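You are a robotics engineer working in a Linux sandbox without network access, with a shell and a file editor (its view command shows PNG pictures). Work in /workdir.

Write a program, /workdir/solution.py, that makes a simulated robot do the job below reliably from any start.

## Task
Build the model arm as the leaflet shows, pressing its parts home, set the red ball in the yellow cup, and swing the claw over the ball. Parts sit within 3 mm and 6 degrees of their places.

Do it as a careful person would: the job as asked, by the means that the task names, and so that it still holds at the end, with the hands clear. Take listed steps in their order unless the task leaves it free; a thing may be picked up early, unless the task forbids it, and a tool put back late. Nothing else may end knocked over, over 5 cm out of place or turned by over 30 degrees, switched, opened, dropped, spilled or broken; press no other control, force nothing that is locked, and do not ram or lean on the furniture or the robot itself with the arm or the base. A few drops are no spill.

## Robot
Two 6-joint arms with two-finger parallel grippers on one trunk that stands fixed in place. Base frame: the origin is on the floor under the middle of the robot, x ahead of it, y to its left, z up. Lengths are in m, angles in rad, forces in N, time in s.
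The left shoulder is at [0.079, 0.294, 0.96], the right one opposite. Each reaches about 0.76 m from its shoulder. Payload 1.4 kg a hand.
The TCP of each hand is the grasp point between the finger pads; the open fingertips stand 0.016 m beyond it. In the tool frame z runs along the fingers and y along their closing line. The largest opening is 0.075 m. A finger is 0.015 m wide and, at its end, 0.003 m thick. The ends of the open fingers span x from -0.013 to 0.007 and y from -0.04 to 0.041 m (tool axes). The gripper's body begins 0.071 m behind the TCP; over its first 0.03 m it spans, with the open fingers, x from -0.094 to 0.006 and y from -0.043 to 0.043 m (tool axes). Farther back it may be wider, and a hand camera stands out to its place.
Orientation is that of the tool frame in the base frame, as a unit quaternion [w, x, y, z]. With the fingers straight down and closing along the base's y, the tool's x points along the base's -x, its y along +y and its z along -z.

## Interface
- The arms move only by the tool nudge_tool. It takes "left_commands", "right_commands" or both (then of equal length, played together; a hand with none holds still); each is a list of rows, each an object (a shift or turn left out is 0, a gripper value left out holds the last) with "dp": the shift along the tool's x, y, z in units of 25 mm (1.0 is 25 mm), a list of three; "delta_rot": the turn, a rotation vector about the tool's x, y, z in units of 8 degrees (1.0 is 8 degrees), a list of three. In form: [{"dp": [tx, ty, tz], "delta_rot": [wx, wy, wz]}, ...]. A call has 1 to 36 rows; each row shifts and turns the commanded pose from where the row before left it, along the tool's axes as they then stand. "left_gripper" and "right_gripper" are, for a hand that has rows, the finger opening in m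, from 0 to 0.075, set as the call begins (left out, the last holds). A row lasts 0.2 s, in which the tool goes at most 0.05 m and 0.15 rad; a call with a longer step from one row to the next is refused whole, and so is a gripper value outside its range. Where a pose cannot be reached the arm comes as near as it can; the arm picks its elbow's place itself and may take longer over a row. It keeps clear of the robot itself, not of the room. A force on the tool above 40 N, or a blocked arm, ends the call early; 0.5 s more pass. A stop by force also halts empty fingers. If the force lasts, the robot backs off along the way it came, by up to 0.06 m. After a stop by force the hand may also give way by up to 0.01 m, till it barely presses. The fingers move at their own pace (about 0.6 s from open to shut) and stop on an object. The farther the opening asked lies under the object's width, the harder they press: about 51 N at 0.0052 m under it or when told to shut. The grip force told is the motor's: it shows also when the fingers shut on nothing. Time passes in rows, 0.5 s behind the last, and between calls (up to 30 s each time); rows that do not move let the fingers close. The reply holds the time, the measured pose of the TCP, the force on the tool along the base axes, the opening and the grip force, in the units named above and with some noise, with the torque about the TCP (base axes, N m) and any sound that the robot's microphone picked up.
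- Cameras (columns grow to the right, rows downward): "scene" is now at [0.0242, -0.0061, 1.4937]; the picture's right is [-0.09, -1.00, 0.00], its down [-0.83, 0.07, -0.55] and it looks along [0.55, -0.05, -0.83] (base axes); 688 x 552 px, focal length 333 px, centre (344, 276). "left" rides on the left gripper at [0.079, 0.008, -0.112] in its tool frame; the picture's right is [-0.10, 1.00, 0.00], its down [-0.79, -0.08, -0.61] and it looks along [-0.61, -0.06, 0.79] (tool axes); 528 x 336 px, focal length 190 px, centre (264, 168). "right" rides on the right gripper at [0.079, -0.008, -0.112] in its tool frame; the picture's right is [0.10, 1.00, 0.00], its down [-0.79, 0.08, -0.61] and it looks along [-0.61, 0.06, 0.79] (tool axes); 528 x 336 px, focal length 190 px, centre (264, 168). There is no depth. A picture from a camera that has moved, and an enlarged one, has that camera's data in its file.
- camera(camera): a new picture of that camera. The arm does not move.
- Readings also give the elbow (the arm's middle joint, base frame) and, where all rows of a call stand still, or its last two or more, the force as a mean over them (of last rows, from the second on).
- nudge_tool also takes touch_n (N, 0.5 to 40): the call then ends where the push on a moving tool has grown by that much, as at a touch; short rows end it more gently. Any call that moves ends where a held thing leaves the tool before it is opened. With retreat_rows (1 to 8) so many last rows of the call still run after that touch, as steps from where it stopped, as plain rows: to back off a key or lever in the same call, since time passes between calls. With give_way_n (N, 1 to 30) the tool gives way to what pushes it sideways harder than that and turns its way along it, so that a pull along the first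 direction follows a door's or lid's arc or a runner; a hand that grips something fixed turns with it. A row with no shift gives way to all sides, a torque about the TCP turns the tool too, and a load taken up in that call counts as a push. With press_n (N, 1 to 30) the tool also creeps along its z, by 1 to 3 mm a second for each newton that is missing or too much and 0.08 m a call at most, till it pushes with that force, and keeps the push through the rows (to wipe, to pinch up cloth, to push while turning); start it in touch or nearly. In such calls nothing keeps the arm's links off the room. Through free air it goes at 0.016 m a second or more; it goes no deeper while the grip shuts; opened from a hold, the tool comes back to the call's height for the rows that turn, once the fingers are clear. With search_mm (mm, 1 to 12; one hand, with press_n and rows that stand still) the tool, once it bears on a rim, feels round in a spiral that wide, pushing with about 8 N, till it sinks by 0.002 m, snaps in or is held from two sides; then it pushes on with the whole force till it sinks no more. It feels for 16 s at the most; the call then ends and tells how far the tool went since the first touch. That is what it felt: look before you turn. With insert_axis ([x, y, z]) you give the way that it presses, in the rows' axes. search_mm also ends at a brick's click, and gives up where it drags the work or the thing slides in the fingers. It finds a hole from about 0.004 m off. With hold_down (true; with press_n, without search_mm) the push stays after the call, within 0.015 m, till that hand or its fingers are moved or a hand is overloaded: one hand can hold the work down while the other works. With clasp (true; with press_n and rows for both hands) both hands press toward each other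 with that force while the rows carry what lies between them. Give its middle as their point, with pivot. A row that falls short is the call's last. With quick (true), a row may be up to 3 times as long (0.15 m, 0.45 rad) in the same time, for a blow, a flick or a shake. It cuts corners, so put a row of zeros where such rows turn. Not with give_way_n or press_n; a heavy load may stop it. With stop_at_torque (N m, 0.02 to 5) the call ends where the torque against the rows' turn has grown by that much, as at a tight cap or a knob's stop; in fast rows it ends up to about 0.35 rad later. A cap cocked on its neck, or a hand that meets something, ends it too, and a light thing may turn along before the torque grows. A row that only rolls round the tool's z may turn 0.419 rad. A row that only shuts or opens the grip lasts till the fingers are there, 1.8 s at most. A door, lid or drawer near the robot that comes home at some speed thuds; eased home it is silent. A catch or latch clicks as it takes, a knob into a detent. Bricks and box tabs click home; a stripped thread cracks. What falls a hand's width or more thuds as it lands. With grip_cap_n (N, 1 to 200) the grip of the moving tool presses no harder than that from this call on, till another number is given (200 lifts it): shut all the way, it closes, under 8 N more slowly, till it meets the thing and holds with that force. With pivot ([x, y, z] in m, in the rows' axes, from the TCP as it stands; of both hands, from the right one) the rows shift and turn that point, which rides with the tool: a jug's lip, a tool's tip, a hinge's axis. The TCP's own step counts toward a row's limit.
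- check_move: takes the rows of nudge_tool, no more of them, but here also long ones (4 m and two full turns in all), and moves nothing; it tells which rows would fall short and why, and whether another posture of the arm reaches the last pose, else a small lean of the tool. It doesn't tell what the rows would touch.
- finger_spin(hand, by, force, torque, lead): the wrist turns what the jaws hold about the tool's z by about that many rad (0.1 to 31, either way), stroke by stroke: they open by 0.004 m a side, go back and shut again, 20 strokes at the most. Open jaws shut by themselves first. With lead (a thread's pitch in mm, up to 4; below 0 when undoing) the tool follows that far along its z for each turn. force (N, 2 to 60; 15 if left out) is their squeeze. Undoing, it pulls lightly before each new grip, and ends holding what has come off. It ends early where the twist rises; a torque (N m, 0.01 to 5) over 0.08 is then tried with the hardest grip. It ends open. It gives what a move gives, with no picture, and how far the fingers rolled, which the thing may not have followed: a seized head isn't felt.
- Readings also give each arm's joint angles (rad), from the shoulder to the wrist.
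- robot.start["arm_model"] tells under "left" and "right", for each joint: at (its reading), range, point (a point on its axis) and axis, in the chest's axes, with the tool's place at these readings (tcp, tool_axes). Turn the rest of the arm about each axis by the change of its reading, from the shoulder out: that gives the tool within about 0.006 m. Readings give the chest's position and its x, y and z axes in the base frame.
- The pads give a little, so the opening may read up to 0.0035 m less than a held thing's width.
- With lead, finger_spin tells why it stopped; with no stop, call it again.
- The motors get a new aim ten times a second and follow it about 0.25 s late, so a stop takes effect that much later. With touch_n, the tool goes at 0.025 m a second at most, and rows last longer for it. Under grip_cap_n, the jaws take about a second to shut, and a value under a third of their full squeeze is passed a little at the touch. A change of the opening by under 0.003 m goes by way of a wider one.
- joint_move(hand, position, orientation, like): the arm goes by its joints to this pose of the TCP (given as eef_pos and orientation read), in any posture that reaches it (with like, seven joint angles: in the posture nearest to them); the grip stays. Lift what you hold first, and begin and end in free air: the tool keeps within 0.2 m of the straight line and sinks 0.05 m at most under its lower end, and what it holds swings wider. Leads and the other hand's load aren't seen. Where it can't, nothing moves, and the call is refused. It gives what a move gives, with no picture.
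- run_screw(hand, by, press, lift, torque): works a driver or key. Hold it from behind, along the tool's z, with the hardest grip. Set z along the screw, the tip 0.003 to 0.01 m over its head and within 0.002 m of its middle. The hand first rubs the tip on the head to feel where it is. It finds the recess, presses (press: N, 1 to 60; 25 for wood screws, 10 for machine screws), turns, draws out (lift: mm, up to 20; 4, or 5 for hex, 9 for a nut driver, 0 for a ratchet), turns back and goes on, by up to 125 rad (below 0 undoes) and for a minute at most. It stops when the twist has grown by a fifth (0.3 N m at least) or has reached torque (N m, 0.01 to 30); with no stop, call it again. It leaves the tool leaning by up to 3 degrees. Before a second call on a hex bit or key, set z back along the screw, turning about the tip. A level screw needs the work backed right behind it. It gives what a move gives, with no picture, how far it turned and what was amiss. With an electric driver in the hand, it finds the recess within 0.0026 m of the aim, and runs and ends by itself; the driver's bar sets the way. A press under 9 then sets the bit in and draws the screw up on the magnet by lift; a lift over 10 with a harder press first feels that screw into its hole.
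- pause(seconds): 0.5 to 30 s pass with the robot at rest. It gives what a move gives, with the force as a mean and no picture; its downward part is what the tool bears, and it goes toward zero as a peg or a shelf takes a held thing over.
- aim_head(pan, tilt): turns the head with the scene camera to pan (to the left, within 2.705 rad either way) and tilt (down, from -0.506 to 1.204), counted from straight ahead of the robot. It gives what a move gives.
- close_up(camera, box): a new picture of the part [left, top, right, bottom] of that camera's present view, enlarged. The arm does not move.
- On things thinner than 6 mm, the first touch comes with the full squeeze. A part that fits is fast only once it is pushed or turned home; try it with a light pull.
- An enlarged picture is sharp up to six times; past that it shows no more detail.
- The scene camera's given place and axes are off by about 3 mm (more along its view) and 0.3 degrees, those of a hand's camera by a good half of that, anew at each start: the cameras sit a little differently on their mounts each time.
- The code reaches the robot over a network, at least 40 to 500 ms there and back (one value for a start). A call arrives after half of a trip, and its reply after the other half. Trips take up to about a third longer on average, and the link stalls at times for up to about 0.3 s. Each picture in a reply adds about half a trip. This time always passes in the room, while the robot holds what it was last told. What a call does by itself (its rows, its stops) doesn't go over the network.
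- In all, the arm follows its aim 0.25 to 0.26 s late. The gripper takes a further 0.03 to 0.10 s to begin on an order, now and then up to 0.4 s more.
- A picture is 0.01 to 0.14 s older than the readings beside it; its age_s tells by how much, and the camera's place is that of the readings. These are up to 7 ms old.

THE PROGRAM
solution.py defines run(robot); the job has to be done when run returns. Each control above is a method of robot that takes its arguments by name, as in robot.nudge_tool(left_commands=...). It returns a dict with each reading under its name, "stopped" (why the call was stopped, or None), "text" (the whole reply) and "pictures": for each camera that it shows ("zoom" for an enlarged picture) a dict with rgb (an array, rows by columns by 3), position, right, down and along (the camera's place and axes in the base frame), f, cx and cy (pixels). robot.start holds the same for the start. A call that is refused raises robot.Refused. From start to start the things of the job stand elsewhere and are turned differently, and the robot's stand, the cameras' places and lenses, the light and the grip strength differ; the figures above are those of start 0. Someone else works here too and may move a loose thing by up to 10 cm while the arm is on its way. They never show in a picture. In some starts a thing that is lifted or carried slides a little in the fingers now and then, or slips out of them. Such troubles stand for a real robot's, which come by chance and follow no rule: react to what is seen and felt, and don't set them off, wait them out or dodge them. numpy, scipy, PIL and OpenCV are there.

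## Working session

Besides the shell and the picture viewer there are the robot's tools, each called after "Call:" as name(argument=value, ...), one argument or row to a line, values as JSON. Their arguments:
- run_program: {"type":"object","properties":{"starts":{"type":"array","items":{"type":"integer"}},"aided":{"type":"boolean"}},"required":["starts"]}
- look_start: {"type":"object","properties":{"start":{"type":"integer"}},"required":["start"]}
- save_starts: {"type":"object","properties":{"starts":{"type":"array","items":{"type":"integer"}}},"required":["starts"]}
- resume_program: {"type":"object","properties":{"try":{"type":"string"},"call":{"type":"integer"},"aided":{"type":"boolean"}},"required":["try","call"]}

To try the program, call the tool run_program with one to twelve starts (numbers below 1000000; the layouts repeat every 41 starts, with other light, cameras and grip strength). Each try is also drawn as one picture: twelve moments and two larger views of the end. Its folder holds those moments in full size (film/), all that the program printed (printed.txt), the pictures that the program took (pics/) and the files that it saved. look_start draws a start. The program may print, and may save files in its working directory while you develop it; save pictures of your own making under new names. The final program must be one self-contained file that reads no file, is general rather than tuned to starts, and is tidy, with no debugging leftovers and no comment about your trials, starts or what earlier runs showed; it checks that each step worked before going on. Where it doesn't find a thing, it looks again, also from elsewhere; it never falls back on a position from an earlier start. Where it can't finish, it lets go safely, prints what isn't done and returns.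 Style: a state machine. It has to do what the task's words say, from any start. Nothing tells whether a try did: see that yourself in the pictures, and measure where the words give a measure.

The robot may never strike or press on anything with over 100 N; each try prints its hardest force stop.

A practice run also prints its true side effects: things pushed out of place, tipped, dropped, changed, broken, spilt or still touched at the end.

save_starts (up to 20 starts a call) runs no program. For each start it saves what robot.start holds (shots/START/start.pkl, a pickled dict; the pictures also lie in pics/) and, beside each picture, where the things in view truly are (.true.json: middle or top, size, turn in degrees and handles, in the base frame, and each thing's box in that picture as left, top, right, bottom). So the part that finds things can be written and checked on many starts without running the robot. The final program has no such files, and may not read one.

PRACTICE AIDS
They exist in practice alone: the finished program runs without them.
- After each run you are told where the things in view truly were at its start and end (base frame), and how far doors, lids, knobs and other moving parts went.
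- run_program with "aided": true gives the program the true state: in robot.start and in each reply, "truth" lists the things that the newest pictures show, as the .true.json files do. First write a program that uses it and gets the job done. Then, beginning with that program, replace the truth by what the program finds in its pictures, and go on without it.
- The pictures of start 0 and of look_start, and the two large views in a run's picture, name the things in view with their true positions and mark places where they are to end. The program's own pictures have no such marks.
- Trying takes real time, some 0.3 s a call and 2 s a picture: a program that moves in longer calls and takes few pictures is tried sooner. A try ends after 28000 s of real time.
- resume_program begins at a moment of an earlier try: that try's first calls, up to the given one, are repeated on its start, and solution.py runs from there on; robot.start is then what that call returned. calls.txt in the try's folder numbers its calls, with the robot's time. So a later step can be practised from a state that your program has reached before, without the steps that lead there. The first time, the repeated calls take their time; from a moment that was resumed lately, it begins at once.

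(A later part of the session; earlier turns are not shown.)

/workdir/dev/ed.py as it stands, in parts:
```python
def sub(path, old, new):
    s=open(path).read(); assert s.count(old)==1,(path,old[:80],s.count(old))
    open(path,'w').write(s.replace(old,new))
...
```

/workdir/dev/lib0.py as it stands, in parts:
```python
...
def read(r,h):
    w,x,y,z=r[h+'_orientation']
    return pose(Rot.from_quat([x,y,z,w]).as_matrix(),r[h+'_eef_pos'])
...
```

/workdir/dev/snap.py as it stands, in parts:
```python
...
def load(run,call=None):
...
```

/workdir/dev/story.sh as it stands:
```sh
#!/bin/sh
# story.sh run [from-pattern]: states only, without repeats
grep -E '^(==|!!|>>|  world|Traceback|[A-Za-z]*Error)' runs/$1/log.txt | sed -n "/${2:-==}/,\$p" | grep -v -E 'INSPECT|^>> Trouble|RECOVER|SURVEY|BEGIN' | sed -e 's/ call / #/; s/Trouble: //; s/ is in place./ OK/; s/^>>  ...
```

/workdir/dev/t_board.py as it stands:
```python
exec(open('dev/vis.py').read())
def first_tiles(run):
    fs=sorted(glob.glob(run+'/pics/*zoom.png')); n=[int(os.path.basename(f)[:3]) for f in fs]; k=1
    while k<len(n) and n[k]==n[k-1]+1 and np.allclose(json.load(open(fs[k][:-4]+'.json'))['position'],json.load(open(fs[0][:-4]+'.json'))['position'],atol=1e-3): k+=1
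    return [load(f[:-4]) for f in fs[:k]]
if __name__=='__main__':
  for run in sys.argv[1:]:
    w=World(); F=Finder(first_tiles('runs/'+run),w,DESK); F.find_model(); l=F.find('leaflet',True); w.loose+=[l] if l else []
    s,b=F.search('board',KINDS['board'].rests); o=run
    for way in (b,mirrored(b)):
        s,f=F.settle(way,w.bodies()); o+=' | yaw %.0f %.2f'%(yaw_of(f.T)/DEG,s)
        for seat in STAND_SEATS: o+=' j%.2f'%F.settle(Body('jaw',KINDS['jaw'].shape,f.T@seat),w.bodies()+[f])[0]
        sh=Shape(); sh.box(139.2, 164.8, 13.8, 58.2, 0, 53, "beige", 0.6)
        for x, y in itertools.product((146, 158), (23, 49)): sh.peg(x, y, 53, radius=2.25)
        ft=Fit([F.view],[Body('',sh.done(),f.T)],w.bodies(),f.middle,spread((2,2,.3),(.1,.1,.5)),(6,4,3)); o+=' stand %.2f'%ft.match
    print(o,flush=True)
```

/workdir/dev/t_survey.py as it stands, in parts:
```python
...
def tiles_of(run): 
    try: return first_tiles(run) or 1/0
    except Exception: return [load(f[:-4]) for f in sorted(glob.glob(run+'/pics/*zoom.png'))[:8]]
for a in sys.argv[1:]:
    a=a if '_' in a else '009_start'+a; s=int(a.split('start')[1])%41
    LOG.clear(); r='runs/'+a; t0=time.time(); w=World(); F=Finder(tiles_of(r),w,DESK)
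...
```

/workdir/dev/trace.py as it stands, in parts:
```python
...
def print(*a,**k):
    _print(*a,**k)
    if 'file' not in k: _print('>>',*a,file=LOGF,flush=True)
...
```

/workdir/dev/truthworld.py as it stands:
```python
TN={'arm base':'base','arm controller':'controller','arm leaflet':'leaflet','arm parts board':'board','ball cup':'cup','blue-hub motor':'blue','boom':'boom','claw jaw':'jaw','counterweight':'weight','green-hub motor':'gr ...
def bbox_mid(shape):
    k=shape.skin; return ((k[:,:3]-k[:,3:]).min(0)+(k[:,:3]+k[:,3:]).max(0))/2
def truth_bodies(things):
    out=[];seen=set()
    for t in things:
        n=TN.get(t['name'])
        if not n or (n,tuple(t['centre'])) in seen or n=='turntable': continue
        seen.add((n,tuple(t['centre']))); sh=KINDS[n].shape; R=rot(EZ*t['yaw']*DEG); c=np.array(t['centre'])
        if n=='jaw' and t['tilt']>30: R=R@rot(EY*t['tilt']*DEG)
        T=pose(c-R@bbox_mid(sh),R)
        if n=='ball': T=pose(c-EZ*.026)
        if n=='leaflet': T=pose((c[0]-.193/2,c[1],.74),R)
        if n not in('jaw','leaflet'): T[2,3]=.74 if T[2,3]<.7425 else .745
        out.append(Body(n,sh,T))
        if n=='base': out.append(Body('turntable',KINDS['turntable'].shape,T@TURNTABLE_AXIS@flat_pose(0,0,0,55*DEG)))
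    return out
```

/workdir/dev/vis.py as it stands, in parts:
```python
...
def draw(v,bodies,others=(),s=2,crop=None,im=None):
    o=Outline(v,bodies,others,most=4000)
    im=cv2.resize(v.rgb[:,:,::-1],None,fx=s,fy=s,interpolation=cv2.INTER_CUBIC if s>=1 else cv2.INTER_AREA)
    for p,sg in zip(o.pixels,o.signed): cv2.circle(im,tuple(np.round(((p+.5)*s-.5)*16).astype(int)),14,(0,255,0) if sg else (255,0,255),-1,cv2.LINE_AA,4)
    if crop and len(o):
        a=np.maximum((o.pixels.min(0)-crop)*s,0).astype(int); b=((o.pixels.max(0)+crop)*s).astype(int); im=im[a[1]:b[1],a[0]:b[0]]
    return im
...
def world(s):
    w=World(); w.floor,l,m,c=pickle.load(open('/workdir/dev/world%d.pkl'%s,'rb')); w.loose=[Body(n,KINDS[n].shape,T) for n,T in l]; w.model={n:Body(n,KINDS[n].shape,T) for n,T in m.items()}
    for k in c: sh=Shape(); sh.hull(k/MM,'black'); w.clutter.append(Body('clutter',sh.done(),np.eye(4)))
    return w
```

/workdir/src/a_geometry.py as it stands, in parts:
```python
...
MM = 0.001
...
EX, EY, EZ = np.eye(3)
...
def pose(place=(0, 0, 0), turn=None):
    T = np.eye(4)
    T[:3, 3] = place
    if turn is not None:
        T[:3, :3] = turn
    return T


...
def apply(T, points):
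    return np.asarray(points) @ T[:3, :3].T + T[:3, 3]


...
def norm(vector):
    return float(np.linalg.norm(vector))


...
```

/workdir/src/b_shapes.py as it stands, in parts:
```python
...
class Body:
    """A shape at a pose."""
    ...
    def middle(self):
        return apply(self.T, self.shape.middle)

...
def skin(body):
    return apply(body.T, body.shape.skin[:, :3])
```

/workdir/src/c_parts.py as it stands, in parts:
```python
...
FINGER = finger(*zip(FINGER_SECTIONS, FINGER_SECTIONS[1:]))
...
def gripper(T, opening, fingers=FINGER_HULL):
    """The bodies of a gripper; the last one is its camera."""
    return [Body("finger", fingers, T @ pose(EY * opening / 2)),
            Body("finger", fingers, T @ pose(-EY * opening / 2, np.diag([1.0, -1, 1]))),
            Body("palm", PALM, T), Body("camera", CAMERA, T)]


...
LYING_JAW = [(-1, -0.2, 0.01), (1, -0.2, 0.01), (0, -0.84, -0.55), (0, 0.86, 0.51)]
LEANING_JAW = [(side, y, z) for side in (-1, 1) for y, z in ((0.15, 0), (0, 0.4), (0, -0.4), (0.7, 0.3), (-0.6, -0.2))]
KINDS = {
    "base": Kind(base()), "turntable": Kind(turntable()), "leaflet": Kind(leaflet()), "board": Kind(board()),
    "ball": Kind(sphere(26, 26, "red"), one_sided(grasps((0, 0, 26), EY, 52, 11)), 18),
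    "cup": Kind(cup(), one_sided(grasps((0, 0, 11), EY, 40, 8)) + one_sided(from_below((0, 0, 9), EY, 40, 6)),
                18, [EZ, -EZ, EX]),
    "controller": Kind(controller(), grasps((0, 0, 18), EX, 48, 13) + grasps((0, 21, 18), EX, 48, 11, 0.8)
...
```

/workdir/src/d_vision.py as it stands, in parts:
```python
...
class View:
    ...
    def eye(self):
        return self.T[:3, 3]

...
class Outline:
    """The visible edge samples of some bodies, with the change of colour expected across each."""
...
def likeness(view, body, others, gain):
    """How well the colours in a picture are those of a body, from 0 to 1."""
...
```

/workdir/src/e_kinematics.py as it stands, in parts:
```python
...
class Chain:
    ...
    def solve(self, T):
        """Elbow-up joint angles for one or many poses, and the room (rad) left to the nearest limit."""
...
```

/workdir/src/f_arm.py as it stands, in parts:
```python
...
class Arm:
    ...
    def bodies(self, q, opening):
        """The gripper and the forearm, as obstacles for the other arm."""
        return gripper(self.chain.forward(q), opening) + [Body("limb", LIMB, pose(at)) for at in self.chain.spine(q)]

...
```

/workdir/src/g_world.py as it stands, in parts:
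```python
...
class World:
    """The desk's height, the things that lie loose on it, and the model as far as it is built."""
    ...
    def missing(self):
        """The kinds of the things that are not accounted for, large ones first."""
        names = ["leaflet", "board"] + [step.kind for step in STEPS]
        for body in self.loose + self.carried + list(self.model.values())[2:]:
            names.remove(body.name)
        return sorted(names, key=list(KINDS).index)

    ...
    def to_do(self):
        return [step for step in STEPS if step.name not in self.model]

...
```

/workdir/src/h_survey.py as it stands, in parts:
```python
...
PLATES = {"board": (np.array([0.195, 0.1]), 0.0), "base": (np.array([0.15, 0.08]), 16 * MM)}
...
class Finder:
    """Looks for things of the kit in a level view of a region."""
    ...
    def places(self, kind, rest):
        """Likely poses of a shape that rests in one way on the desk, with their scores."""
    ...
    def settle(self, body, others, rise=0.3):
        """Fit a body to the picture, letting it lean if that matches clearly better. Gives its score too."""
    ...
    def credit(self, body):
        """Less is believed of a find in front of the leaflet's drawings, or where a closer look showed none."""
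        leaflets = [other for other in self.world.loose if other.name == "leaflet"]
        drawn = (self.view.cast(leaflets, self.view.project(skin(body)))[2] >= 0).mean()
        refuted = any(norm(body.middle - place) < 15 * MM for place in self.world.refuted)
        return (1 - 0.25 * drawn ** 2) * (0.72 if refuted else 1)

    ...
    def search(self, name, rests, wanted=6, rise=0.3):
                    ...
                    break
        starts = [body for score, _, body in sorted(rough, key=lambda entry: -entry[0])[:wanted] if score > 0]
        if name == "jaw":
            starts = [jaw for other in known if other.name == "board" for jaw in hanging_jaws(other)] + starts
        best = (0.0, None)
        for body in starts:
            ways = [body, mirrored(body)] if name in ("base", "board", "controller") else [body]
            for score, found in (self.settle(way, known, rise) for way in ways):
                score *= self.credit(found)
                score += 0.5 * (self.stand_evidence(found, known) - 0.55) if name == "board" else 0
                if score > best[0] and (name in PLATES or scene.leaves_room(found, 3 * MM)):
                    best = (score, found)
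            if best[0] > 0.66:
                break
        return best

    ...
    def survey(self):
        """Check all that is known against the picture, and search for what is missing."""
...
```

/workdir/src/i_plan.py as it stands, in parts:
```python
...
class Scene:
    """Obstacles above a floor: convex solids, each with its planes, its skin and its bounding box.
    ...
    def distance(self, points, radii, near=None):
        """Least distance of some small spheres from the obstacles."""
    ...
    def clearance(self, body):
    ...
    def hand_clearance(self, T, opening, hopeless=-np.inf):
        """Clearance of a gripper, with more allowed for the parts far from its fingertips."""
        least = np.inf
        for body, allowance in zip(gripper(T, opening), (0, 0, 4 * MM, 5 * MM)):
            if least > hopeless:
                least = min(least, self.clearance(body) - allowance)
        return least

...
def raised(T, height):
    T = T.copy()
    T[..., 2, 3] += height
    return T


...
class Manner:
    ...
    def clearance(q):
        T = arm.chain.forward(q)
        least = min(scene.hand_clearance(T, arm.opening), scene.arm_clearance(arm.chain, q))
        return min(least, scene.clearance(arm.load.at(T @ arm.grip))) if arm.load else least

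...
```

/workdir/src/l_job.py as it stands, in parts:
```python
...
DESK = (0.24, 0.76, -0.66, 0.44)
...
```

```bash
cd /workdir; export OMP_NUM_THREADS=1 OPENBLAS_NUM_THREADS=1; cat > /tmp/a.py <<'E'
__name__='x'
exec(open('dev/snap.py').read())
w,arms=load('022_start2'); st=w.to_do()[0]; p=[b for b in w.loose if b.name=='blue'][0]; a=arms[0]
print(w.floor,p.T.round(3),[ (b.shape.solids[0]['corners'].min(0)*1000).round().tolist()+(b.shape.solids[0]['corners'].max(0)*1000).round().tolist() for b in w.clutter])
lf=[b for b in w.loose if b.name=='leaflet'][0]; print(apply(lf.T,[[.21,0,0],[-.21,0,0]]))
for g in KINDS['blue'].holds:
    T=p.T@g.T; q,room=a.chain.solve(T)
    if room>0 and T[2,2]<0:
        c={b.name:Scene([b]).hand_clearance(raised(T,.0025),g.width+.01) for b in w.bodies(p)+w.clutter}; k=min(c,key=c.get)
        print('w%.0f'%(g.width*1000),(apply(g.T,.016*EZ)*1000).round(),'t%.0f'%np.degrees(np.arccos(-T[2,2])),'room %.2f'%room,k,'%.0f'%(c[k]*1000),[round(Scene([b for b in w.bodies(p)+w.clutter]).clearance(x)*1000) for x in gripper(raised(T,.0025),g.width+.01)])
for k,kind in KINDS.items():
    bad=[]
    for g in kind.holds:
        d=min(kind.shape.distance(apply(g.T@pose(EX*x),np.r_[skin(gripper(np.eye(4),g.width+.003,FINGER)[0]),skin(gripper(np.eye(4),g.width+.003,FINGER)[1])])).min() for x in (-.002,.002))
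        if d<0: bad.append('w%.0f(%s)t%.0f:%.1f'%(g.width*1000,','.join('%.0f'%x for x in apply(g.T,.016*EZ)*1000),np.degrees(np.arccos(max(abs(g.T[2,2]),abs(g.T[0,2])*(k=='jaw')))),d*1000))
    print(k,len(kind.holds),len(bad),bad[::max(len(bad)//10,1)])
E
python3 /tmp/a.py
```

```text
0.7262014727413602 [[-0.99 -0.05  0.15  0.72]
 [ 0.04 -1.   -0.07  0.22]
 [ 0.15 -0.06  0.99  0.73]
 [ 0.    0.    0.    1.  ]] [[422.0, -739.0, 726.0, 608.0, -574.0, 761.0], [776.0, -382.0, 726.0, 860.0, -283.0, 761.0]]
[[ 0.66 -0.24  0.73]
 [ 0.65  0.18  0.73]]
w30 [ 9.  0. 11.] t42 room 0.12 leaflet -10 [40, -10, 1, 7]
base 0 0 []
turntable 0 0 []
leaflet 0 0 []
board 0 0 []
ball 13 0 []
cup 22 0 []
controller 96 0 []
boom 104 8 ['w20(41,0,5)t38:-2.2', 'w20(40,0,5)t44:-6.8', 'w20(40,0,6)t50:-7.9', 'w20(92,0,4)t20:-0.0', 'w20(91,0,4)t30:-0.6', 'w20(91,0,5)t38:-3.5', 'w20(90,0,5)t44:-6.2', 'w20(90,0,6)t50:-6.6']
strut 104 18 ['w48(0,1,2)t0:-4.5', 'w48(0,2,3)t10:-4.6', 'w48(0,0,2)t10:-4.0', 'w48(0,3,3)t20:-2.2', 'w48(0,-1,3)t20:-3.1', 'w48(0,-2,4)t30:-3.3', 'w48(0,-2,5)t38:-5.2', 'w48(0,-3,5)t44:-5.2', 'w48(0,-3,6)t50:-3.9', 'w48(0,-1,2)t0:-4.5', 'w48(0,-2,3)t10:-4.6', 'w48(0,-0,2)t10:-4.0', 'w48(0,-3,3)t20:-2.2', 'w48(0,1,3)t20:-3.1', 'w48(0,2,4)t30:-3.3', 'w48(0,2,5)t38:-5.2', 'w48(0,3,5)t44:-5.2', 'w48(0,3,6)t50:-3.9']
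orange 122 0 []
blue 122 0 []
green 122 0 []
weight 26 0 []
jaw 238 168 ['w12(6,17,5)t0:-3.3', 'w12(5,13,7)t20:-3.6', 'w11(5,26,-3)t30:-1.3', 'w11(3,25,-0)t44:-4.1', 'w10(5,32,-22)t20:-0.8', 'w6(4,26,-41)t30:-1.0', 'w12(-5,19,4)t50:-4.9', 'w11(-6,27,-4)t10:-0.5', 'w11(-4,29,-7)t30:-6.7', 'w10(-2,32,-17)t40:-2.7', 'w6(-3,25,-42)t44:-2.7']
```

```bash
cd /workdir; cat src/b_shapes.py | sed -n '1,189p' | grep -v '^$' | sed -n '60,175p'
```

```text
        before = np.roll(sides, 1, 0)
        polygon = polygon - fillet * (sides + before) / (1 + (sides * before).sum(1))[:, None]
        foot, top = (np.c_[polygon, np.full(len(polygon), z)] @ axes.T
                     for z in (low + fillet, high - fillet))
        sides, up = sides @ axes[:, :2].T, axes[:, 2]
        for i in range(len(polygon)):
            j = (i + 1) % len(polygon)
            if i not in seams:
                self.edge(foot[i], foot[j], (sides[i], -up), fillet, SHARP, colour)
                self.edge(top[i], top[j], (sides[i], up), fillet, SHARP, colour)
            if i not in seams and (i - 1) % len(polygon) not in seams:
                kind = SMOOTH if sides[i] @ sides[i - 1] > 0.85 else SHARP
                self.edge(foot[i], top[i], (sides[i - 1], sides[i]), fillet, kind, colour)
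        normals = np.r_[sides, [up, -up]]
        if fillet >= 1:
            normals = np.r_[normals, unit(np.r_[sides + up, sides - up, sides + np.roll(sides, 1, 0)])]
        self.solid(np.r_[foot, top], normals, fillet, colour)
    def box(self, x0, x1, y0, y1, z0, z1, colour, fillet=0.0):
        self.prism(rectangle(x0, x1, y0, y1), z0, z1, colour, fillet)
    def peg(self, x, y, z, height=10.0, radius=2.5):
        self.prism(ring(x, y, radius, 12), z - 1.5, z + height, "black", 1.5)
    def mark(self, polygon, level, colour, axes=np.eye(3), side=1):
        """A flat mark on a face that looks along (or, with side -1, against) the third axis."""
        corners = np.c_[polygon, np.full(len(polygon), side * level)] @ axes.T
        corners = corners[::side]
        for start, end in zip(corners, np.roll(corners, -1, 0)):
            self.edge(start, end, (side * axes[:, 2],) * 2, 0.0, MARK, colour)
    def side_marks(self, places, level, radius=2.5, colour="black"):
        for (x, z), side in itertools.product(places, (1, -1)):
            self.mark(ring(x, z, radius, 10), level, colour, SIDE_VIEW, side)
    def done(self):
        self.edges = np.array(self.rows).reshape(-1, 18)
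        corners = np.concatenate([solid["corners"] for solid in self.solids])
        self.middle = (corners.min(0) + corners.max(0)) / 2
        self.radius = max(norm(s["middle"] - self.middle) + s["radius"] for s in self.solids)
        for solid in self.solids:
            solid["skin"] = skin_of(solid)
        self.skin = np.concatenate([solid["skin"] for solid in self.solids])
        return self
    def resting(self, up):
        """The pose with the given direction up, on the plane z = 0 and with the middle over the origin."""
        up = unit(np.array(up, float))
        turn = rot(unit(np.cross(up + 1e-9 * EX, EZ)) * np.arccos(up[2]))
        return pose(-turn @ self.middle * (1, 1, 0) - EZ * (self.skin[:, :3] @ up - self.skin[:, 3]).min(), turn)
    def cast(self, origin, rays):
        """Distance to the first hit of each unit ray from origin, and the solid that it hits."""
        depth, which = np.full(len(rays), np.inf), np.full(len(rays), -1)
        for index, solid in enumerate(self.solids):
            towards = solid["middle"] - origin
            near = np.flatnonzero(towards @ towards - (rays @ towards) ** 2 < solid["radius"] ** 2)
            if not len(near):
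                continue
            slope = rays[near] @ solid["normals"].T
            reach = (solid["offsets"] - solid["normals"] @ origin) / np.where(slope == 0, 1e-12, slope)
            enter = np.where(slope < 0, reach, 0).max(1)
            hit = (enter < np.where(slope >= 0, reach, np.inf).min(1)) & (enter < depth[near])
            depth[near[hit]], which[near[hit]] = enter[hit], index
        return depth, which
    def distance(self, points):
        """Lower bound of the distance from each point to the shape, below zero inside."""
        return np.min([(points @ s["normals"].T - s["offsets"]).max(1) for s in self.solids], axis=0)
    def contour(self, eye):
        """The edge samples that can show from eye: rows of the table, points and outward normals."""
        table = self.edges
        if self.ball:
            sight = unit(eye - self.middle)
            across = unit(np.cross(sight, (0.3, 0.5, 0.1)))
            circle = ring(0, 0, 1, 60) @ np.array([across, np.cross(sight, across)])
            sine = self.ball / norm(eye - self.middle)
            out = unit(circle) * np.sqrt(1 - sine ** 2) + sight * sine
            table = np.zeros((60, 18))
            table[:, 12:14], table[:, 15:] = (self.ball, SMOOTH), self.solids[0]["colour"]
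            return table, self.middle + self.ball * out, out, np.ones(60, bool)
        sight = unit(eye - table[:, :3])
        first, second = (table[:, 6:9] * sight).sum(1), (table[:, 9:12] * sight).sum(1)
        rim = (first > 0) != (second > 0)
        keep = rim | ((np.minimum(first, second) > 0.12) & (table[:, 13] != SMOOTH))
        keep &= 1 - (table[:, 3:6] * sight).sum(1) ** 2 > (0.6 * (np.arange(len(keep)) * 0.618 % 1)) ** 2
        table, sight, rim = table[keep], sight[keep], rim[keep]
        mean = unit(table[:, 6:9] + table[:, 9:12])
        out = unit(np.cross(table[:, 3:6], sight))
        out *= np.where(rim & ((out * mean).sum(1) < 0), -1, 1)[:, None]
        return table, table[:, :3] + table[:, 12:13] * np.where(rim[:, None], out, mean), out, rim
SHARP, SMOOTH, MARK = 0, 1, 2
class Body:
    """A shape at a pose."""
    def __init__(self, name, shape, T=None):
        self.name, self.shape, self.T = name, shape, T
    @property
    def middle(self):
        return apply(self.T, self.shape.middle)
    def at(self, T):
        return Body(self.name, self.shape, T)
def skin(body):
    return apply(body.T, body.shape.skin[:, :3])
```

```bash
cd /workdir; sed -n '/^class Outline/,$p' src/d_vision.py | grep -v '^$'; grep -n -A14 '    def cast' src/d_vision.py | head -20
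```

```text
class Outline:
    """The visible edge samples of some bodies, with the change of colour expected across each."""
    def __init__(self, view, bodies, others=(), most=900, clip=True):
        parts = []
        for index, body in enumerate(bodies):
            table, points, out, rim = body.shape.contour(apply(inverse(body.T), view.eye))
            parts.append(np.c_[apply(body.T, points), out @ body.T[:3, :3].T, rim, table[:, 12:],
                               np.full(len(rim), index), np.arange(len(rim))])
        rows = np.concatenate(parts)
        ahead = (rows[:, :3] - view.eye) @ view.T[:3, 2] > 0.03
        rows = rows[ahead & (view.inside(view.project(rows[:, :3]), 3) | (not clip))]
        if len(rows) > 2 * most:
            rows = rows[np.random.default_rng(0).permutation(len(rows))[:2 * most]]
        points, out, rim, mark = rows[:, :3], rows[:, 3:6], rows[:, 6] > 0, rows[:, 8] == MARK
        pixels = view.project(points)
        normals = unit(view.project(points + 1e-4 * out) - pixels)
        reach = np.linalg.norm(points - view.eye, axis=1)
        aside = np.clip(0.9 * MM * view.f / reach, 1.5, 4)[:, None] * normals
        depth, colour, owner = view.cast(list(bodies) + list(others), np.r_[pixels - aside, pixels + aside])
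        depth, colour, owner = depth.reshape(2, -1), colour.reshape(2, -1, 3), owner.reshape(2, -1)
        slack = np.choose(rows[:, 8].astype(int), [3.5 * MM + 2 * rows[:, 7], 9 * MM + rows[:, 7], 6 * MM])
        seen = (depth[1] > reach - slack) & (rim | (depth[0] > reach - slack)) & (owner[0] == rows[:, 13])
        seen &= mark | (colour[0] == rows[:, 10:13]).all(1)
        seen &= ~mark | ((owner[1] == rows[:, 13]) & (colour[0] == colour[1]).all(1)
                         & (np.abs(depth.mean(0) - reach) < 0.7 * MM))
        change = np.log(colour[1] + 20) - np.log(rows[:, 10:13] + 20)
        size = np.linalg.norm(change, axis=1)
        flush = (size == 0) & (np.abs(depth[1] - reach) < slack)
        seen &= ~(flush & (rim | (rows[:, 7] > 2 * MM)))
        self.points, self.out, self.pixels, self.normals = points[seen], out[seen], pixels[seen], normals[seen]
        self.body, self.row = rows[seen, 13].astype(int), rows[seen, 14].astype(int)
        shiny = (rows[:, 10:13] == COLOURS["steel"]).all(1) | (colour[1] == COLOURS["steel"]).all(1)
        self.signed = ((size > 0.62) & ~shiny)[seen]
        self.change = unit(change[seen])
        self.weight = np.where(mark, 1.0, np.where(flush, 0.3, np.where(size > 0.62, 0.7, 0.4)))[seen]
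    def __len__(self):
        return len(self.points)
    def candidates(self, view, reach):
        """Offsets and strengths of the best three edges on a short line across each sample."""
        steps = np.arange(-reach - 2, reach + 3)
        line = self.pixels[:, None] + steps[None, :, None] * self.normals[:, None]
        along = self.normals[:, None, ::-1] * (1, -1)
        profile = (view.sample(line - along) + view.sample(line) + view.sample(line + along)) / 3
        slope = profile[:, 2:] - profile[:, :-2]
        slope[:, 1:-1] = 0.25 * slope[:, :-2] + 0.5 * slope[:, 1:-1] + 0.25 * slope[:, 2:]
        score = np.where(self.signed[:, None], np.einsum("ijk,ik->ij", slope, self.change),
                         np.linalg.norm(slope, axis=2))
        before, here, after = score[:, :-2], score[:, 1:-1], score[:, 2:]
        contrast = here / (profile[:, 2:-2].mean(2) + 30)
        strength = np.where((here >= before) & (here > after), np.clip((contrast - 0.04) / 0.16, 0, 1), 0)
        offset = steps[2:-2] + np.clip((after - before) / (4 * here - 2 * before - 2 * after + 1e-6), -1, 1)
        best = np.argsort(-strength * np.abs(contrast), axis=1)[:, :3]
        return np.take_along_axis(offset, best, 1), np.take_along_axis(strength, best, 1)
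    def jacobian(self, view, centre):
        """Pixels that each sample moves along its normal for a twist about centre."""
        local = (self.points - view.eye) @ view.T[:3, :3]
        pull = np.c_[self.normals, -(self.normals * local[:, :2]).sum(1) / local[:, 2]]
        pull = (pull * view.f / local[:, 2:]) @ view.T[:3, :3].T
        return np.c_[pull, np.cross(self.points - centre, pull)]
def spread(shift, turn, axes=np.eye(3)):
    """Information matrix of a pose known to shift (mm) and turn (degrees) along the given axes."""
    sigma = np.r_[np.broadcast_to(shift, 3) * MM, np.broadcast_to(turn, 3) * DEG]
    both = np.kron(np.eye(2), axes)
    return both @ np.diag(sigma ** -2.0) @ both.T
class Fit:
    """The motion that lays bodies onto their pictures, and how well they then match."""
    EDGE_NOISE = 2.0
    def __init__(self, views, bodies, others, centre, prior, reaches=(8, 4, 3), start=np.zeros(6)):
        self.step, self.centre = np.array(start, float), centre
        self.match, self.count, self.information = 0.0, 0, prior
        self.matches = np.zeros(len(bodies))
        for reach in reaches:
            moved = [body.at(self.motion @ body.T) for body in bodies]
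            lines = []
            for view in views:
                outline = Outline(view, moved, others)
                if len(outline):
                    lines.append((outline.jacobian(view, centre + self.step[:3]), outline.weight,
                                  outline.body, *outline.candidates(view, reach)))
            if not lines:
                self.match = 0.0
                return
            self.solve(prior, reach, *map(np.concatenate, zip(*lines)))
    def solve(self, prior, reach, jacobian, weight, body, offsets, strengths):
        change = np.zeros(6)
        for width in np.geomspace(max(reach / 2, 0.8), max(reach / 5, 0.8), 6):
            errors = offsets - (jacobian @ change)[:, None]
            belief = strengths * np.exp(-0.5 * (errors / width) ** 2)
            belief *= (weight / (belief.sum(1) + 0.2) / self.EDGE_NOISE ** 2)[:, None]
            self.information = prior + (jacobian.T * belief.sum(1)) @ jacobian
            change = change + np.linalg.solve(
                self.information, jacobian.T @ (belief * errors).sum(1) - prior @ (self.step + change))
        self.step = np.r_[self.step[:3] + change[:3], rotvec(rot(change[3:]) @ rot(self.step[3:]))]
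        found = weight * (strengths * (np.abs(offsets - (jacobian @ change)[:, None]) < 1.3)).max(1)
        self.match, self.count = found.sum() / weight.sum(), len(weight)
        self.counts = np.bincount(body, weight, len(self.matches))
        self.matches = np.bincount(body, found, len(self.matches)) / (self.counts + 1e-9)
    @property
    def motion(self):
        return twist(self.step, self.centre)
class EdgeMaps:
    """A reduced picture as maps of edge strength, one for each direction and sign."""
    BORDER = 70
    def __init__(self, view, shrink):
        self.shrink = shrink
        small = cv2.GaussianBlur(view.rgb, (0, 0), 0.5 * shrink)[::shrink, ::shrink].astype(np.float32)
        level = cv2.blur(small.mean(2), (3, 3))[..., None] + 30
        across, down = (cv2.Sobel(small, cv2.CV_32F, *order) / (4 * level) for order in ((1, 0), (0, 1)))
        aa, ad, dd = (np.einsum("ijk,ijk->ij", *pair) for pair in ((across, across), (across, down), (down, down)))
        strength = np.clip((np.sqrt(aa + dd) - 0.04) / 0.2, 0, 1)
        across, down = across.sum(2), down.sum(2)
        self.edges = np.zeros((24, *aa.shape), np.uint8)
        for index in range(8):
            cos, sin = float(np.cos(index * np.pi / 8)), float(np.sin(index * np.pi / 8))
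            share = ((cos * cos * aa + 2 * cos * sin * ad + sin * sin * dd) / (aa + dd + 1e-9)) ** 2
            response, brighter = 40 * strength * share * share, across * cos + down * sin > 0
            self.edges[index::8] = response * brighter, response * ~brighter, response
        self.pooled = {}
    def windows(self, pool, radius):
        """The maps in cells of pool steps, less what clutter gives by chance, as square windows."""
        if pool not in self.pooled:
            maps = np.array([cv2.blur(cv2.dilate(edges, np.ones((pool + 1,) * 2)), (pool + 1,) * 2,
                                      anchor=(pool // 2,) * 2)[::pool, ::pool] for edges in self.edges], np.int8)
            clutter = cv2.blur(maps[16:].mean(0), (5, 5))
            maps[:16] -= (0.6 * clutter).astype(np.int8)
            maps[16:] -= clutter.astype(np.int8)
            self.pooled[pool] = np.pad(maps, ((0, 0), (self.BORDER,) * 2, (self.BORDER,) * 2))
        return np.lib.stride_tricks.sliding_window_view(self.pooled[pool], (2 * radius + 1,) * 2, (1, 2))
    def scores(self, windows, pool, pixels, normals, polarity):
        """Mean edge strength under the samples, for each shift within a window."""
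        angle = np.rint(np.arctan2(normals[:, 1], normals[:, 0]) * 8 / np.pi).astype(int)
        channel = np.where(polarity == 0, 16 + angle % 8, (angle + 8 * (polarity < 0)) % 16)
        cells = np.rint(pixels / (self.shrink * pool)).astype(int) + self.BORDER - windows.shape[-1] // 2
        ok = ((cells >= 0) & (cells < windows.shape[2:0:-1])).all(1)
        return windows[channel[ok], cells[ok, 1], cells[ok, 0]].sum(0, dtype=np.int16) / np.float32(40 * len(pixels))
def polarity_of(outline):
    brighter = outline.change.sum(1)
    return np.where(outline.signed & (np.abs(brighter) > 1), np.sign(brighter), 0)
def search_turn(view, bodies, others, angle):
    """The turn about the eye, of up to angle, under which the bodies best meet the picture."""
    outline = Outline(view, bodies, others, most=400)
    if len(outline) < 10:
        return np.zeros(3)
    shrink = max(2, int(angle * view.f / 16))
    radius = int(angle * view.f / shrink) + 1
    maps = EdgeMaps(view, shrink)
    windows = maps.windows(1, radius)
    sight = unit(unit(outline.points - view.eye).mean(0))
    cells = np.arange(-radius, radius + 1) / radius
    bias = 1 - 0.1 * (cells[:, None] ** 2 + cells ** 2)
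    best = (-1.0, None, None)
    for roll in np.linspace(-angle, angle, 2 * int(angle / (2 * DEG)) + 1):
        pixels = view.project(apply(twist(np.r_[0, 0, 0, sight * roll], view.eye), outline.points))
        scores = maps.scores(windows, 1, pixels, outline.normals, polarity_of(outline)) * bias
        row, column = np.unravel_index(scores.argmax(), scores.shape)
        if scores.max() > best[0]:
            best = (scores.max(), roll, np.array([column - radius, row - radius]) * shrink)
    moved = view.rays(view.project(view.eye + sight) + best[2])
    return np.cross(sight, moved) + sight * best[1]
def log_colour(rgb):
    return np.log(np.asarray(rgb) + 20.0)
def colours(view, body, others, count=24):
    """Expected and seen colours over the part of a body that shows, and the share of it that does."""
    corners = view.project(skin(body))
    margin = body.shape.skin[:, 3].max() * view.f / norm(body.middle - view.eye) + 1
    pixels = np.stack(np.meshgrid(*np.linspace(corners.min(0) - margin, corners.max(0) + margin, count).T), -1)
    pixels = pixels.reshape(-1, 2)
    depth, expected, owner = view.cast([body], pixels)
    shows = (owner == 0) & view.inside(pixels)
    whole = max(shows.sum(), 1)
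    if shows.any():
        shows[shows] = view.cast(others, pixels[shows])[0] > depth[shows] - 1 * MM
    seen = view.sample(pixels[:, None])[:, 0]
    return log_colour(expected[shows]), log_colour(seen[shows]), shows.sum() / whole
def likeness(view, body, others, gain):
    """How well the colours in a picture are those of a body, from 0 to 1."""
    expected, seen, share = colours(view, body, others)
    if share < 0.35:
        return 0.0
    error = seen - expected - gain
    light, shine = error.mean(1), 0.65 if body.name == "weight" else 0.4
    agree = np.exp(-0.5 * (light / shine) ** 2 - 0.5 * ((error - light[:, None]) ** 2).sum(1) / 0.25 ** 2)
    _, group, counts = np.unique(expected.sum(1), return_inverse=True, return_counts=True)
    return np.average(agree, weights=counts[group] ** -0.5) * min(share / 0.75, 1)
def hub_evidence(view, body, others):
    """How strongly the hub of a motor shows in its own colour, where the body has it."""
    expected, seen, _ = colours(view, body, others, 90)
    expected, seen = (c - c.mean(1, keepdims=True) for c in (expected, seen))
    hub = np.linalg.norm(expected, axis=1) > 0.2
    if hub.sum() < 3 or hub.all():
        return 0.0
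    tint = seen[hub] - np.median(seen[~hub], axis=0)
    along = (tint * unit(expected[hub])).sum(1)
    return np.clip(2.2 * along - 1.6 * np.linalg.norm(tint, axis=1), 0, 0.3).sum() / np.sqrt(hub.sum())
41:    def cast(self, bodies, pixels):
42-        """Distance, colour and index of the body that each pixel should show."""
43-        rays = self.rays(pixels)
44-        depth, owner = np.full(len(rays), np.inf), np.full(len(rays), -1)
45-        colour = np.tile(np.array(DESK_COLOUR, float), (len(rays), 1))
46-        for index, body in enumerate(bodies):
47-            towards = body.middle - self.eye
48-            near = np.flatnonzero(towards @ towards - (rays @ towards) ** 2 < body.shape.radius ** 2)
49-            if len(near):
50-                reach, which = body.shape.cast(apply(inverse(body.T), self.eye), rays[near] @ body.T[:3, :3])
51-                hit = reach < depth[near]
52-                depth[near[hit]], owner[near[hit]] = reach[hit], index
53-                colour[near[hit]] = np.array([s["colour"] for s in body.shape.solids])[which[hit]]
54-        return depth, colour, owner
55-
```

```bash
cd /workdir; export OMP_NUM_THREADS=1 OPENBLAS_NUM_THREADS=1; cp -r src bak/src022b; (python3 dev/t_survey.py 0 1 2 3 4 5 6 7 8 9 > /tmp/s1.txt 2>&1 &  python3 dev/t_survey.py 10 11 12 13 14 15 16 17 18 19 > /tmp/s2.txt 2>&1; wait); cat /tmp/s1.txt /tmp/s2.txt | sed 's/009_start//; s/missing \[\] //; s/BAD \[\] //' | cut -c1-200
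```

```text
Traceback (most recent call last):
  File "/workdir/dev/t_survey.py", line 11, in <module>
    LOG.clear(); r='runs/'+a; t0=time.time(); w=World(); F=Finder(tiles_of(r),w,DESK)
                                                           ~~~~~~^^^^^^^^^^^^^^^^^^^^
  File "/workdir/src/h_survey.py", line 67, in __init__
    self.view = level_view(views, world.floor, self.region + (-0.05, 0.1, -0.08, 0.06))
                ~~~~~~~~~~^^^^^^^^^^^^^^^^^^^^^^^^^^^^^^^^^^^^^^^^^^^^^^^^^^^^^^^^^^^^^
  File "/workdir/src/h_survey.py", line 21, in level_view
    eye = views[0].eye
          ~~~~~^^^
IndexError: list index out of range
10 45s tt 54.9 2 ['jaw 0.34']
Traceback (most recent call last):
  File "/workdir/dev/t_survey.py", line 11, in <module>
    LOG.clear(); r='runs/'+a; t0=time.time(); w=World(); F=Finder(tiles_of(r),w,DESK)
                                                           ~~~~~~^^^^^^^^^^^^^^^^^^^^
  File "/workdir/src/h_survey.py", line 67, in __init__
    self.view = level_view(views, world.floor, self.region + (-0.05, 0.1, -0.08, 0.06))
                ~~~~~~~~~~^^^^^^^^^^^^^^^^^^^^^^^^^^^^^^^^^^^^^^^^^^^^^^^^^^^^^^^^^^^^^
  File "/workdir/src/h_survey.py", line 21, in level_view
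    eye = views[0].eye
          ~~~~~^^^
IndexError: list index out of range
```

```bash
cd /workdir; export OMP_NUM_THREADS=1 OPENBLAS_NUM_THREADS=1; L=""; for s in $(seq 0 19); do r=$(ls -d runs/0[12][0-9]_start$s runs/009_start$s 2>/dev/null | grep -E '022|020|009|016' | sort | tail -1); L="$L ${r#runs/}"; done; echo $L > dev/survey_runs.txt; A=$(echo $L | cut -d' ' -f1-10); B=$(echo $L | cut -d' ' -f11-); (python3 dev/t_survey.py $A > /tmp/s1.txt 2>&1 &  python3 dev/t_survey.py $B > /tmp/s2.txt 2>&1; wait); cat /tmp/s1.txt /tmp/s2.txt | sed 's/_start/:/; s/missing \[\] //; s/BAD \[\] //' | tr -d "'" | cut -c1-170
```

```text
022:0 23s tt 55.1 3 []
020:1 36s tt 55.1 3 [gree 0.51]
022:2 47s missing [blue] BAD [blue] tt 54.9 3 [blue 0.22, blue+ 0.38, blue+ 0.38]
016:3 21s tt 54.9 4 []
022:4 20s tt 55.0 4 []
020:5 24s tt 55.1 4 []
022:6 53s BAD [jaw] tt 55.0 3 [jaw 0.29]
022:7 23s tt 55.0 3 []
020:8 22s tt 55.1 3 []
020:9 22s tt 54.9 3 []
020:10 48s tt 54.9 2 [jaw 0.50]
022:11 21s tt 55.1 4 []
022:12 21s tt 54.9 3 []
022:13 20s tt 55.0 3 []
022:14 22s tt 55.0 4 []
022:15 22s tt 55.0 4 []
009:16 23s tt 55.0 3 []
022:17 24s tt 55.0 4 []
022:18 24s tt 54.9 3 []
```

```bash
cd /workdir; export OMP_NUM_THREADS=1 OPENBLAS_NUM_THREADS=1; grep -A12 'call 524 PICK' runs/022_start6/log.txt | grep find_part | cut -c1-120; N=$(grep -A12 'call 524 PICK' runs/022_start6/log.txt | grep find_part | head -1 | sed 's/.*#//; s/\/.*//'); C=2 S=1 python3 dev/show.py 022_start6 $N $((N+1)); python3 - <<'E'
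import cv2,numpy as np
a=cv2.imread('/tmp/m.png'); s=cv2.imread('/tmp/s6.png'); print(s.shape)
c=s[480:800,780:1308]; c=cv2.resize(c,None,fx=2,fy=2,interpolation=cv2.INTER_CUBIC)[60:560]
cv2.imwrite('/tmp/m.png',np.vstack([a,c]))
E
```

```text
     fit#119/360 find_part jaw [0.5 0.0 0.1 | 0.1 0.2 -0.2] m0.47 n135
     fit#119/361 find_part jaw [1.1 1.1 0.1 | 0.1 -0.4 -1.7] m0.46 n147
     fit#119/362 find_part jaw [1.2 1.9 0.0 | 0.3 -0.4 -1.5] m0.47 n157
     fit#120/365 find_part jaw [-1.5 0.4 -0.3 | 0.1 -0.4 -0.4] m0.51 n131
(1339, 2480, 3)
```

View /tmp/m.png

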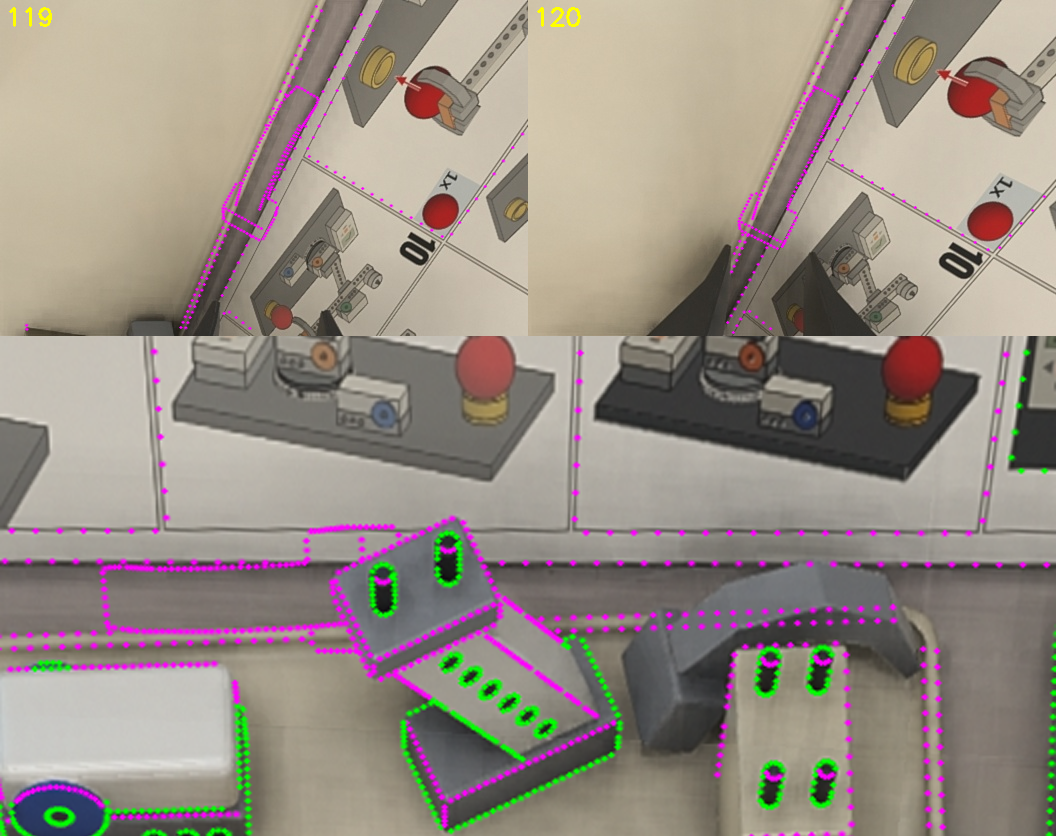

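```bash
cd /workdir; export OMP_NUM_THREADS=1 OPENBLAS_NUM_THREADS=1; cat dev/ed.py
cat > /tmp/e.py <<'E'
exec(open('dev/ed.py').read())
# ---- vision: novelty
sub('src/d_vision.py','def hub_evidence(','''def novelty(view, body, others):
    """Less than 1 if much of a body's outline is borrowed from the edges of other things."""
    near = [other for other in others if norm(other.middle - body.middle) < other.shape.radius + 0.1]
    own, theirs = Outline(view, [body], others, most=100), near and Outline(view, near, most=4000)
    if not len(own) or not len(theirs):
        return 1.0
    pixel = MM * view.f / norm(body.middle - view.eye)
    apart = theirs.pixels - own.pixels[:, None]
    borrowed = ((np.abs((apart * own.normals[:, None]).sum(2)) < 1.5 * pixel) & (np.abs(apart).max(2) < 4 * pixel)
                & (np.abs(own.normals @ theirs.normals.T) > 0.95)).any(1)
    return 1 - 1.2 * max(borrowed.mean() - 0.25, 0)


def hub_evidence(''')
sub('src/h_survey.py','''                score *= self.credit(found)
''','''                score *= self.credit(found) * (1 if name in PLATES else novelty(self.view, found, known))
''')
sub('src/c_parts.py','''LEANING_JAW = [(side, y, z) for side in (-1, 1) for y, z in ((0.15, 0), (0, 0.4), (0, -0.4), (0.7, 0.3), (-0.6, -0.2))]''',
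'''LEANING_JAW = [(side, y, z) for side in (-1, 1)
               for y, z in ((0.15, 0), (0, 0.4), (0, -0.4), (0.7, 0.3), (-0.6, -0.2), (1.6, 0.9))]''')
E
python3 /tmp/e.py; cat > /tmp/a.py <<'E'
import sys; sys.argv=['x']
exec(open('dev/t_survey.py').read())
_n=novelty
def novelty(v,b,o):
    x=_n(v,b,o); 
    if b.name=='jaw' or x<.95: L.append((b.name,(b.middle*1000).round(),b.T[2,:3].round(1),round(x,2)))
    return x
_st=Finder.settle
def st(self,b,*a,**k):
    r=_st(self,b,*a,**k); SC.append((round(r[0],2),r[1].name,(r[1].middle*1000).round(),r[1].T[2,:3].round(1))); return r
Finder.settle=st
L=[];SC=[]
w=World(); F=Finder(tiles_of('runs/022_start6'),w,DESK); F.survey(); print(LOG,w.missing())
for x in sorted([s for s in SC if s[1]=='jaw'],key=lambda s:-s[0])[:10]: print(x,[l[3] for l in L if (l[1]==x[2]).all()][:1])
print([(b.name,(b.middle*1000).round()) for b in w.loose if b.name=='jaw'])
E
time python3 /tmp/a.py
```

```text
def sub(path, old, new):
    s=open(path).read(); assert s.count(old)==1,(path,old[:80],s.count(old))
    open(path,'w').write(s.replace(old,new))
def between_(path, start, end, new):
    s=open(path).read(); assert s.count(start)==1,(start,s.count(start)); i=s.index(start); j=s.index(end,i+1) if end else len(s)
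    open(path,'w').write(s[:i]+new+s[j:])
['base 0.74', 'leaf 0.88', 'boar 1.08', 'ball 0.76', 'cup 0.79', 'cont 0.90', 'boom 0.75', 'stru 0.78', 'oran 0.81', 'blue 0.81', 'gree 0.82', 'weig 0.74', 'weig 0.80', 'jaw 0.72', 'jaw 0.28', 'jaw+ 0.45', 'jaw+ 0.48'] ['jaw']
(np.float64(0.72), 'jaw', array([ 552., -327.,  749.]), array([-1. , -0.2,  0. ])) [1.0]
(np.float64(0.63), 'jaw', array([530.,  50., 756.]), array([0.6, 0.7, 0.4])) [np.float64(0.77)]
(np.float64(0.55), 'jaw', array([530.,  48., 756.]), array([-0.6,  0.7,  0.2])) [np.float64(0.51)]
(np.float64(0.54), 'jaw', array([336.,  -9., 759.]), array([-0.4,  0.8,  0.4])) [np.float64(0.85)]
(np.float64(0.54), 'jaw', array([336.,  -9., 759.]), array([-0.4,  0.8,  0.4])) [np.float64(0.85)]
(np.float64(0.54), 'jaw', array([529.,  80., 756.]), array([0.6, 0.7, 0.3])) [np.float64(0.73)]
(np.float64(0.53), 'jaw', array([530.,  59., 756.]), array([0.6, 0.7, 0.3])) [np.float64(0.8)]
(np.float64(0.52), 'jaw', array([529.,  62., 756.]), array([-0.6,  0.7,  0.3])) [np.float64(0.66)]
(np.float64(0.51), 'jaw', array([532.,  33., 756.]), array([-0.6,  0.7,  0.3])) [np.float64(0.71)]
(np.float64(0.51), 'jaw', array([336., -37., 759.]), array([0.4, 0.8, 0.4])) [np.float64(0.83)]
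[('jaw', array([ 552., -327.,  749.]))]
real	1m22.142s
user	1m21.630s
sys	0m0.428s
```

```bash
cd /workdir; export OMP_NUM_THREADS=1 OPENBLAS_NUM_THREADS=1; cat > /tmp/a.py <<'E'
import sys; sys.argv=['x']
exec(open('dev/t_survey.py').read())
w=world(6); w.loose=[b for b in w.loose if not(b.name=='jaw' and b.middle[1]>0)]; F=Finder(tiles_of('runs/022_start6'),w,DESK); known=w.bodies(); kind=KINDS['jaw']
c=np.array([.505,-.083,w.floor+.025])
out=[]
for rest in kind.rests:
    P=F.places(kind,rest); P.sort(key=lambda p:-p[0]); near=[(i,p) for i,p in enumerate(P) if norm((apply(p[1],kind.shape.middle)-c)[:2])<.025][:3]
    for i,(s,T) in near:
        b=F.raised(Body('jaw',kind.shape,T)); lk=likeness(F.view,b,known,F.gain); sc,f=F.settle(b,known); out.append((round(sc,2),i,round(float(s),2),round(lk,2),rest[2,:3].round(1),f.T[2,:3].round(2),(f.middle*1000).round(),round(F.credit(f),2),round(novelty(F.view,f,known),2),f))
out.sort(key=lambda o:-o[0])
for o in out[:5]: print(*o[:-1])
cv2.imwrite('/tmp/m.png',np.hstack([cv2.resize(draw(F.view,[o[-1]],known,s=2,crop=25),(420,300)) for o in out[:3]]))
E
time python3 /tmp/a.py
```

```text
0.62 58 0.3 0.71 [0.  0.9 0.5] [0.   0.86 0.51] [515. -86. 756.] 1.0 1.0
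0.37 122 0.28 0.73 [0.  0.9 0.5] [0.   0.86 0.51] [521. -84. 756.] 0.99 1.0
0.36 243 0.3 0.73 [0.5 0.8 0.4] [0.69 0.66 0.3 ] [506. -95. 758.] 1.0 0.95
0.33 12 0.31 0.79 [ 0.8 -0.5 -0.2] [ 0.85 -0.51 -0.17] [518. -78. 762.] 1.0 1.0
0.32 68 0.26 0.76 [ 1.  -0.2  0. ] [ 0.98 -0.2   0.01] [522. -88. 754.] 0.99 0.92
real	0m56.743s
user	0m56.284s
sys	0m0.363s
```

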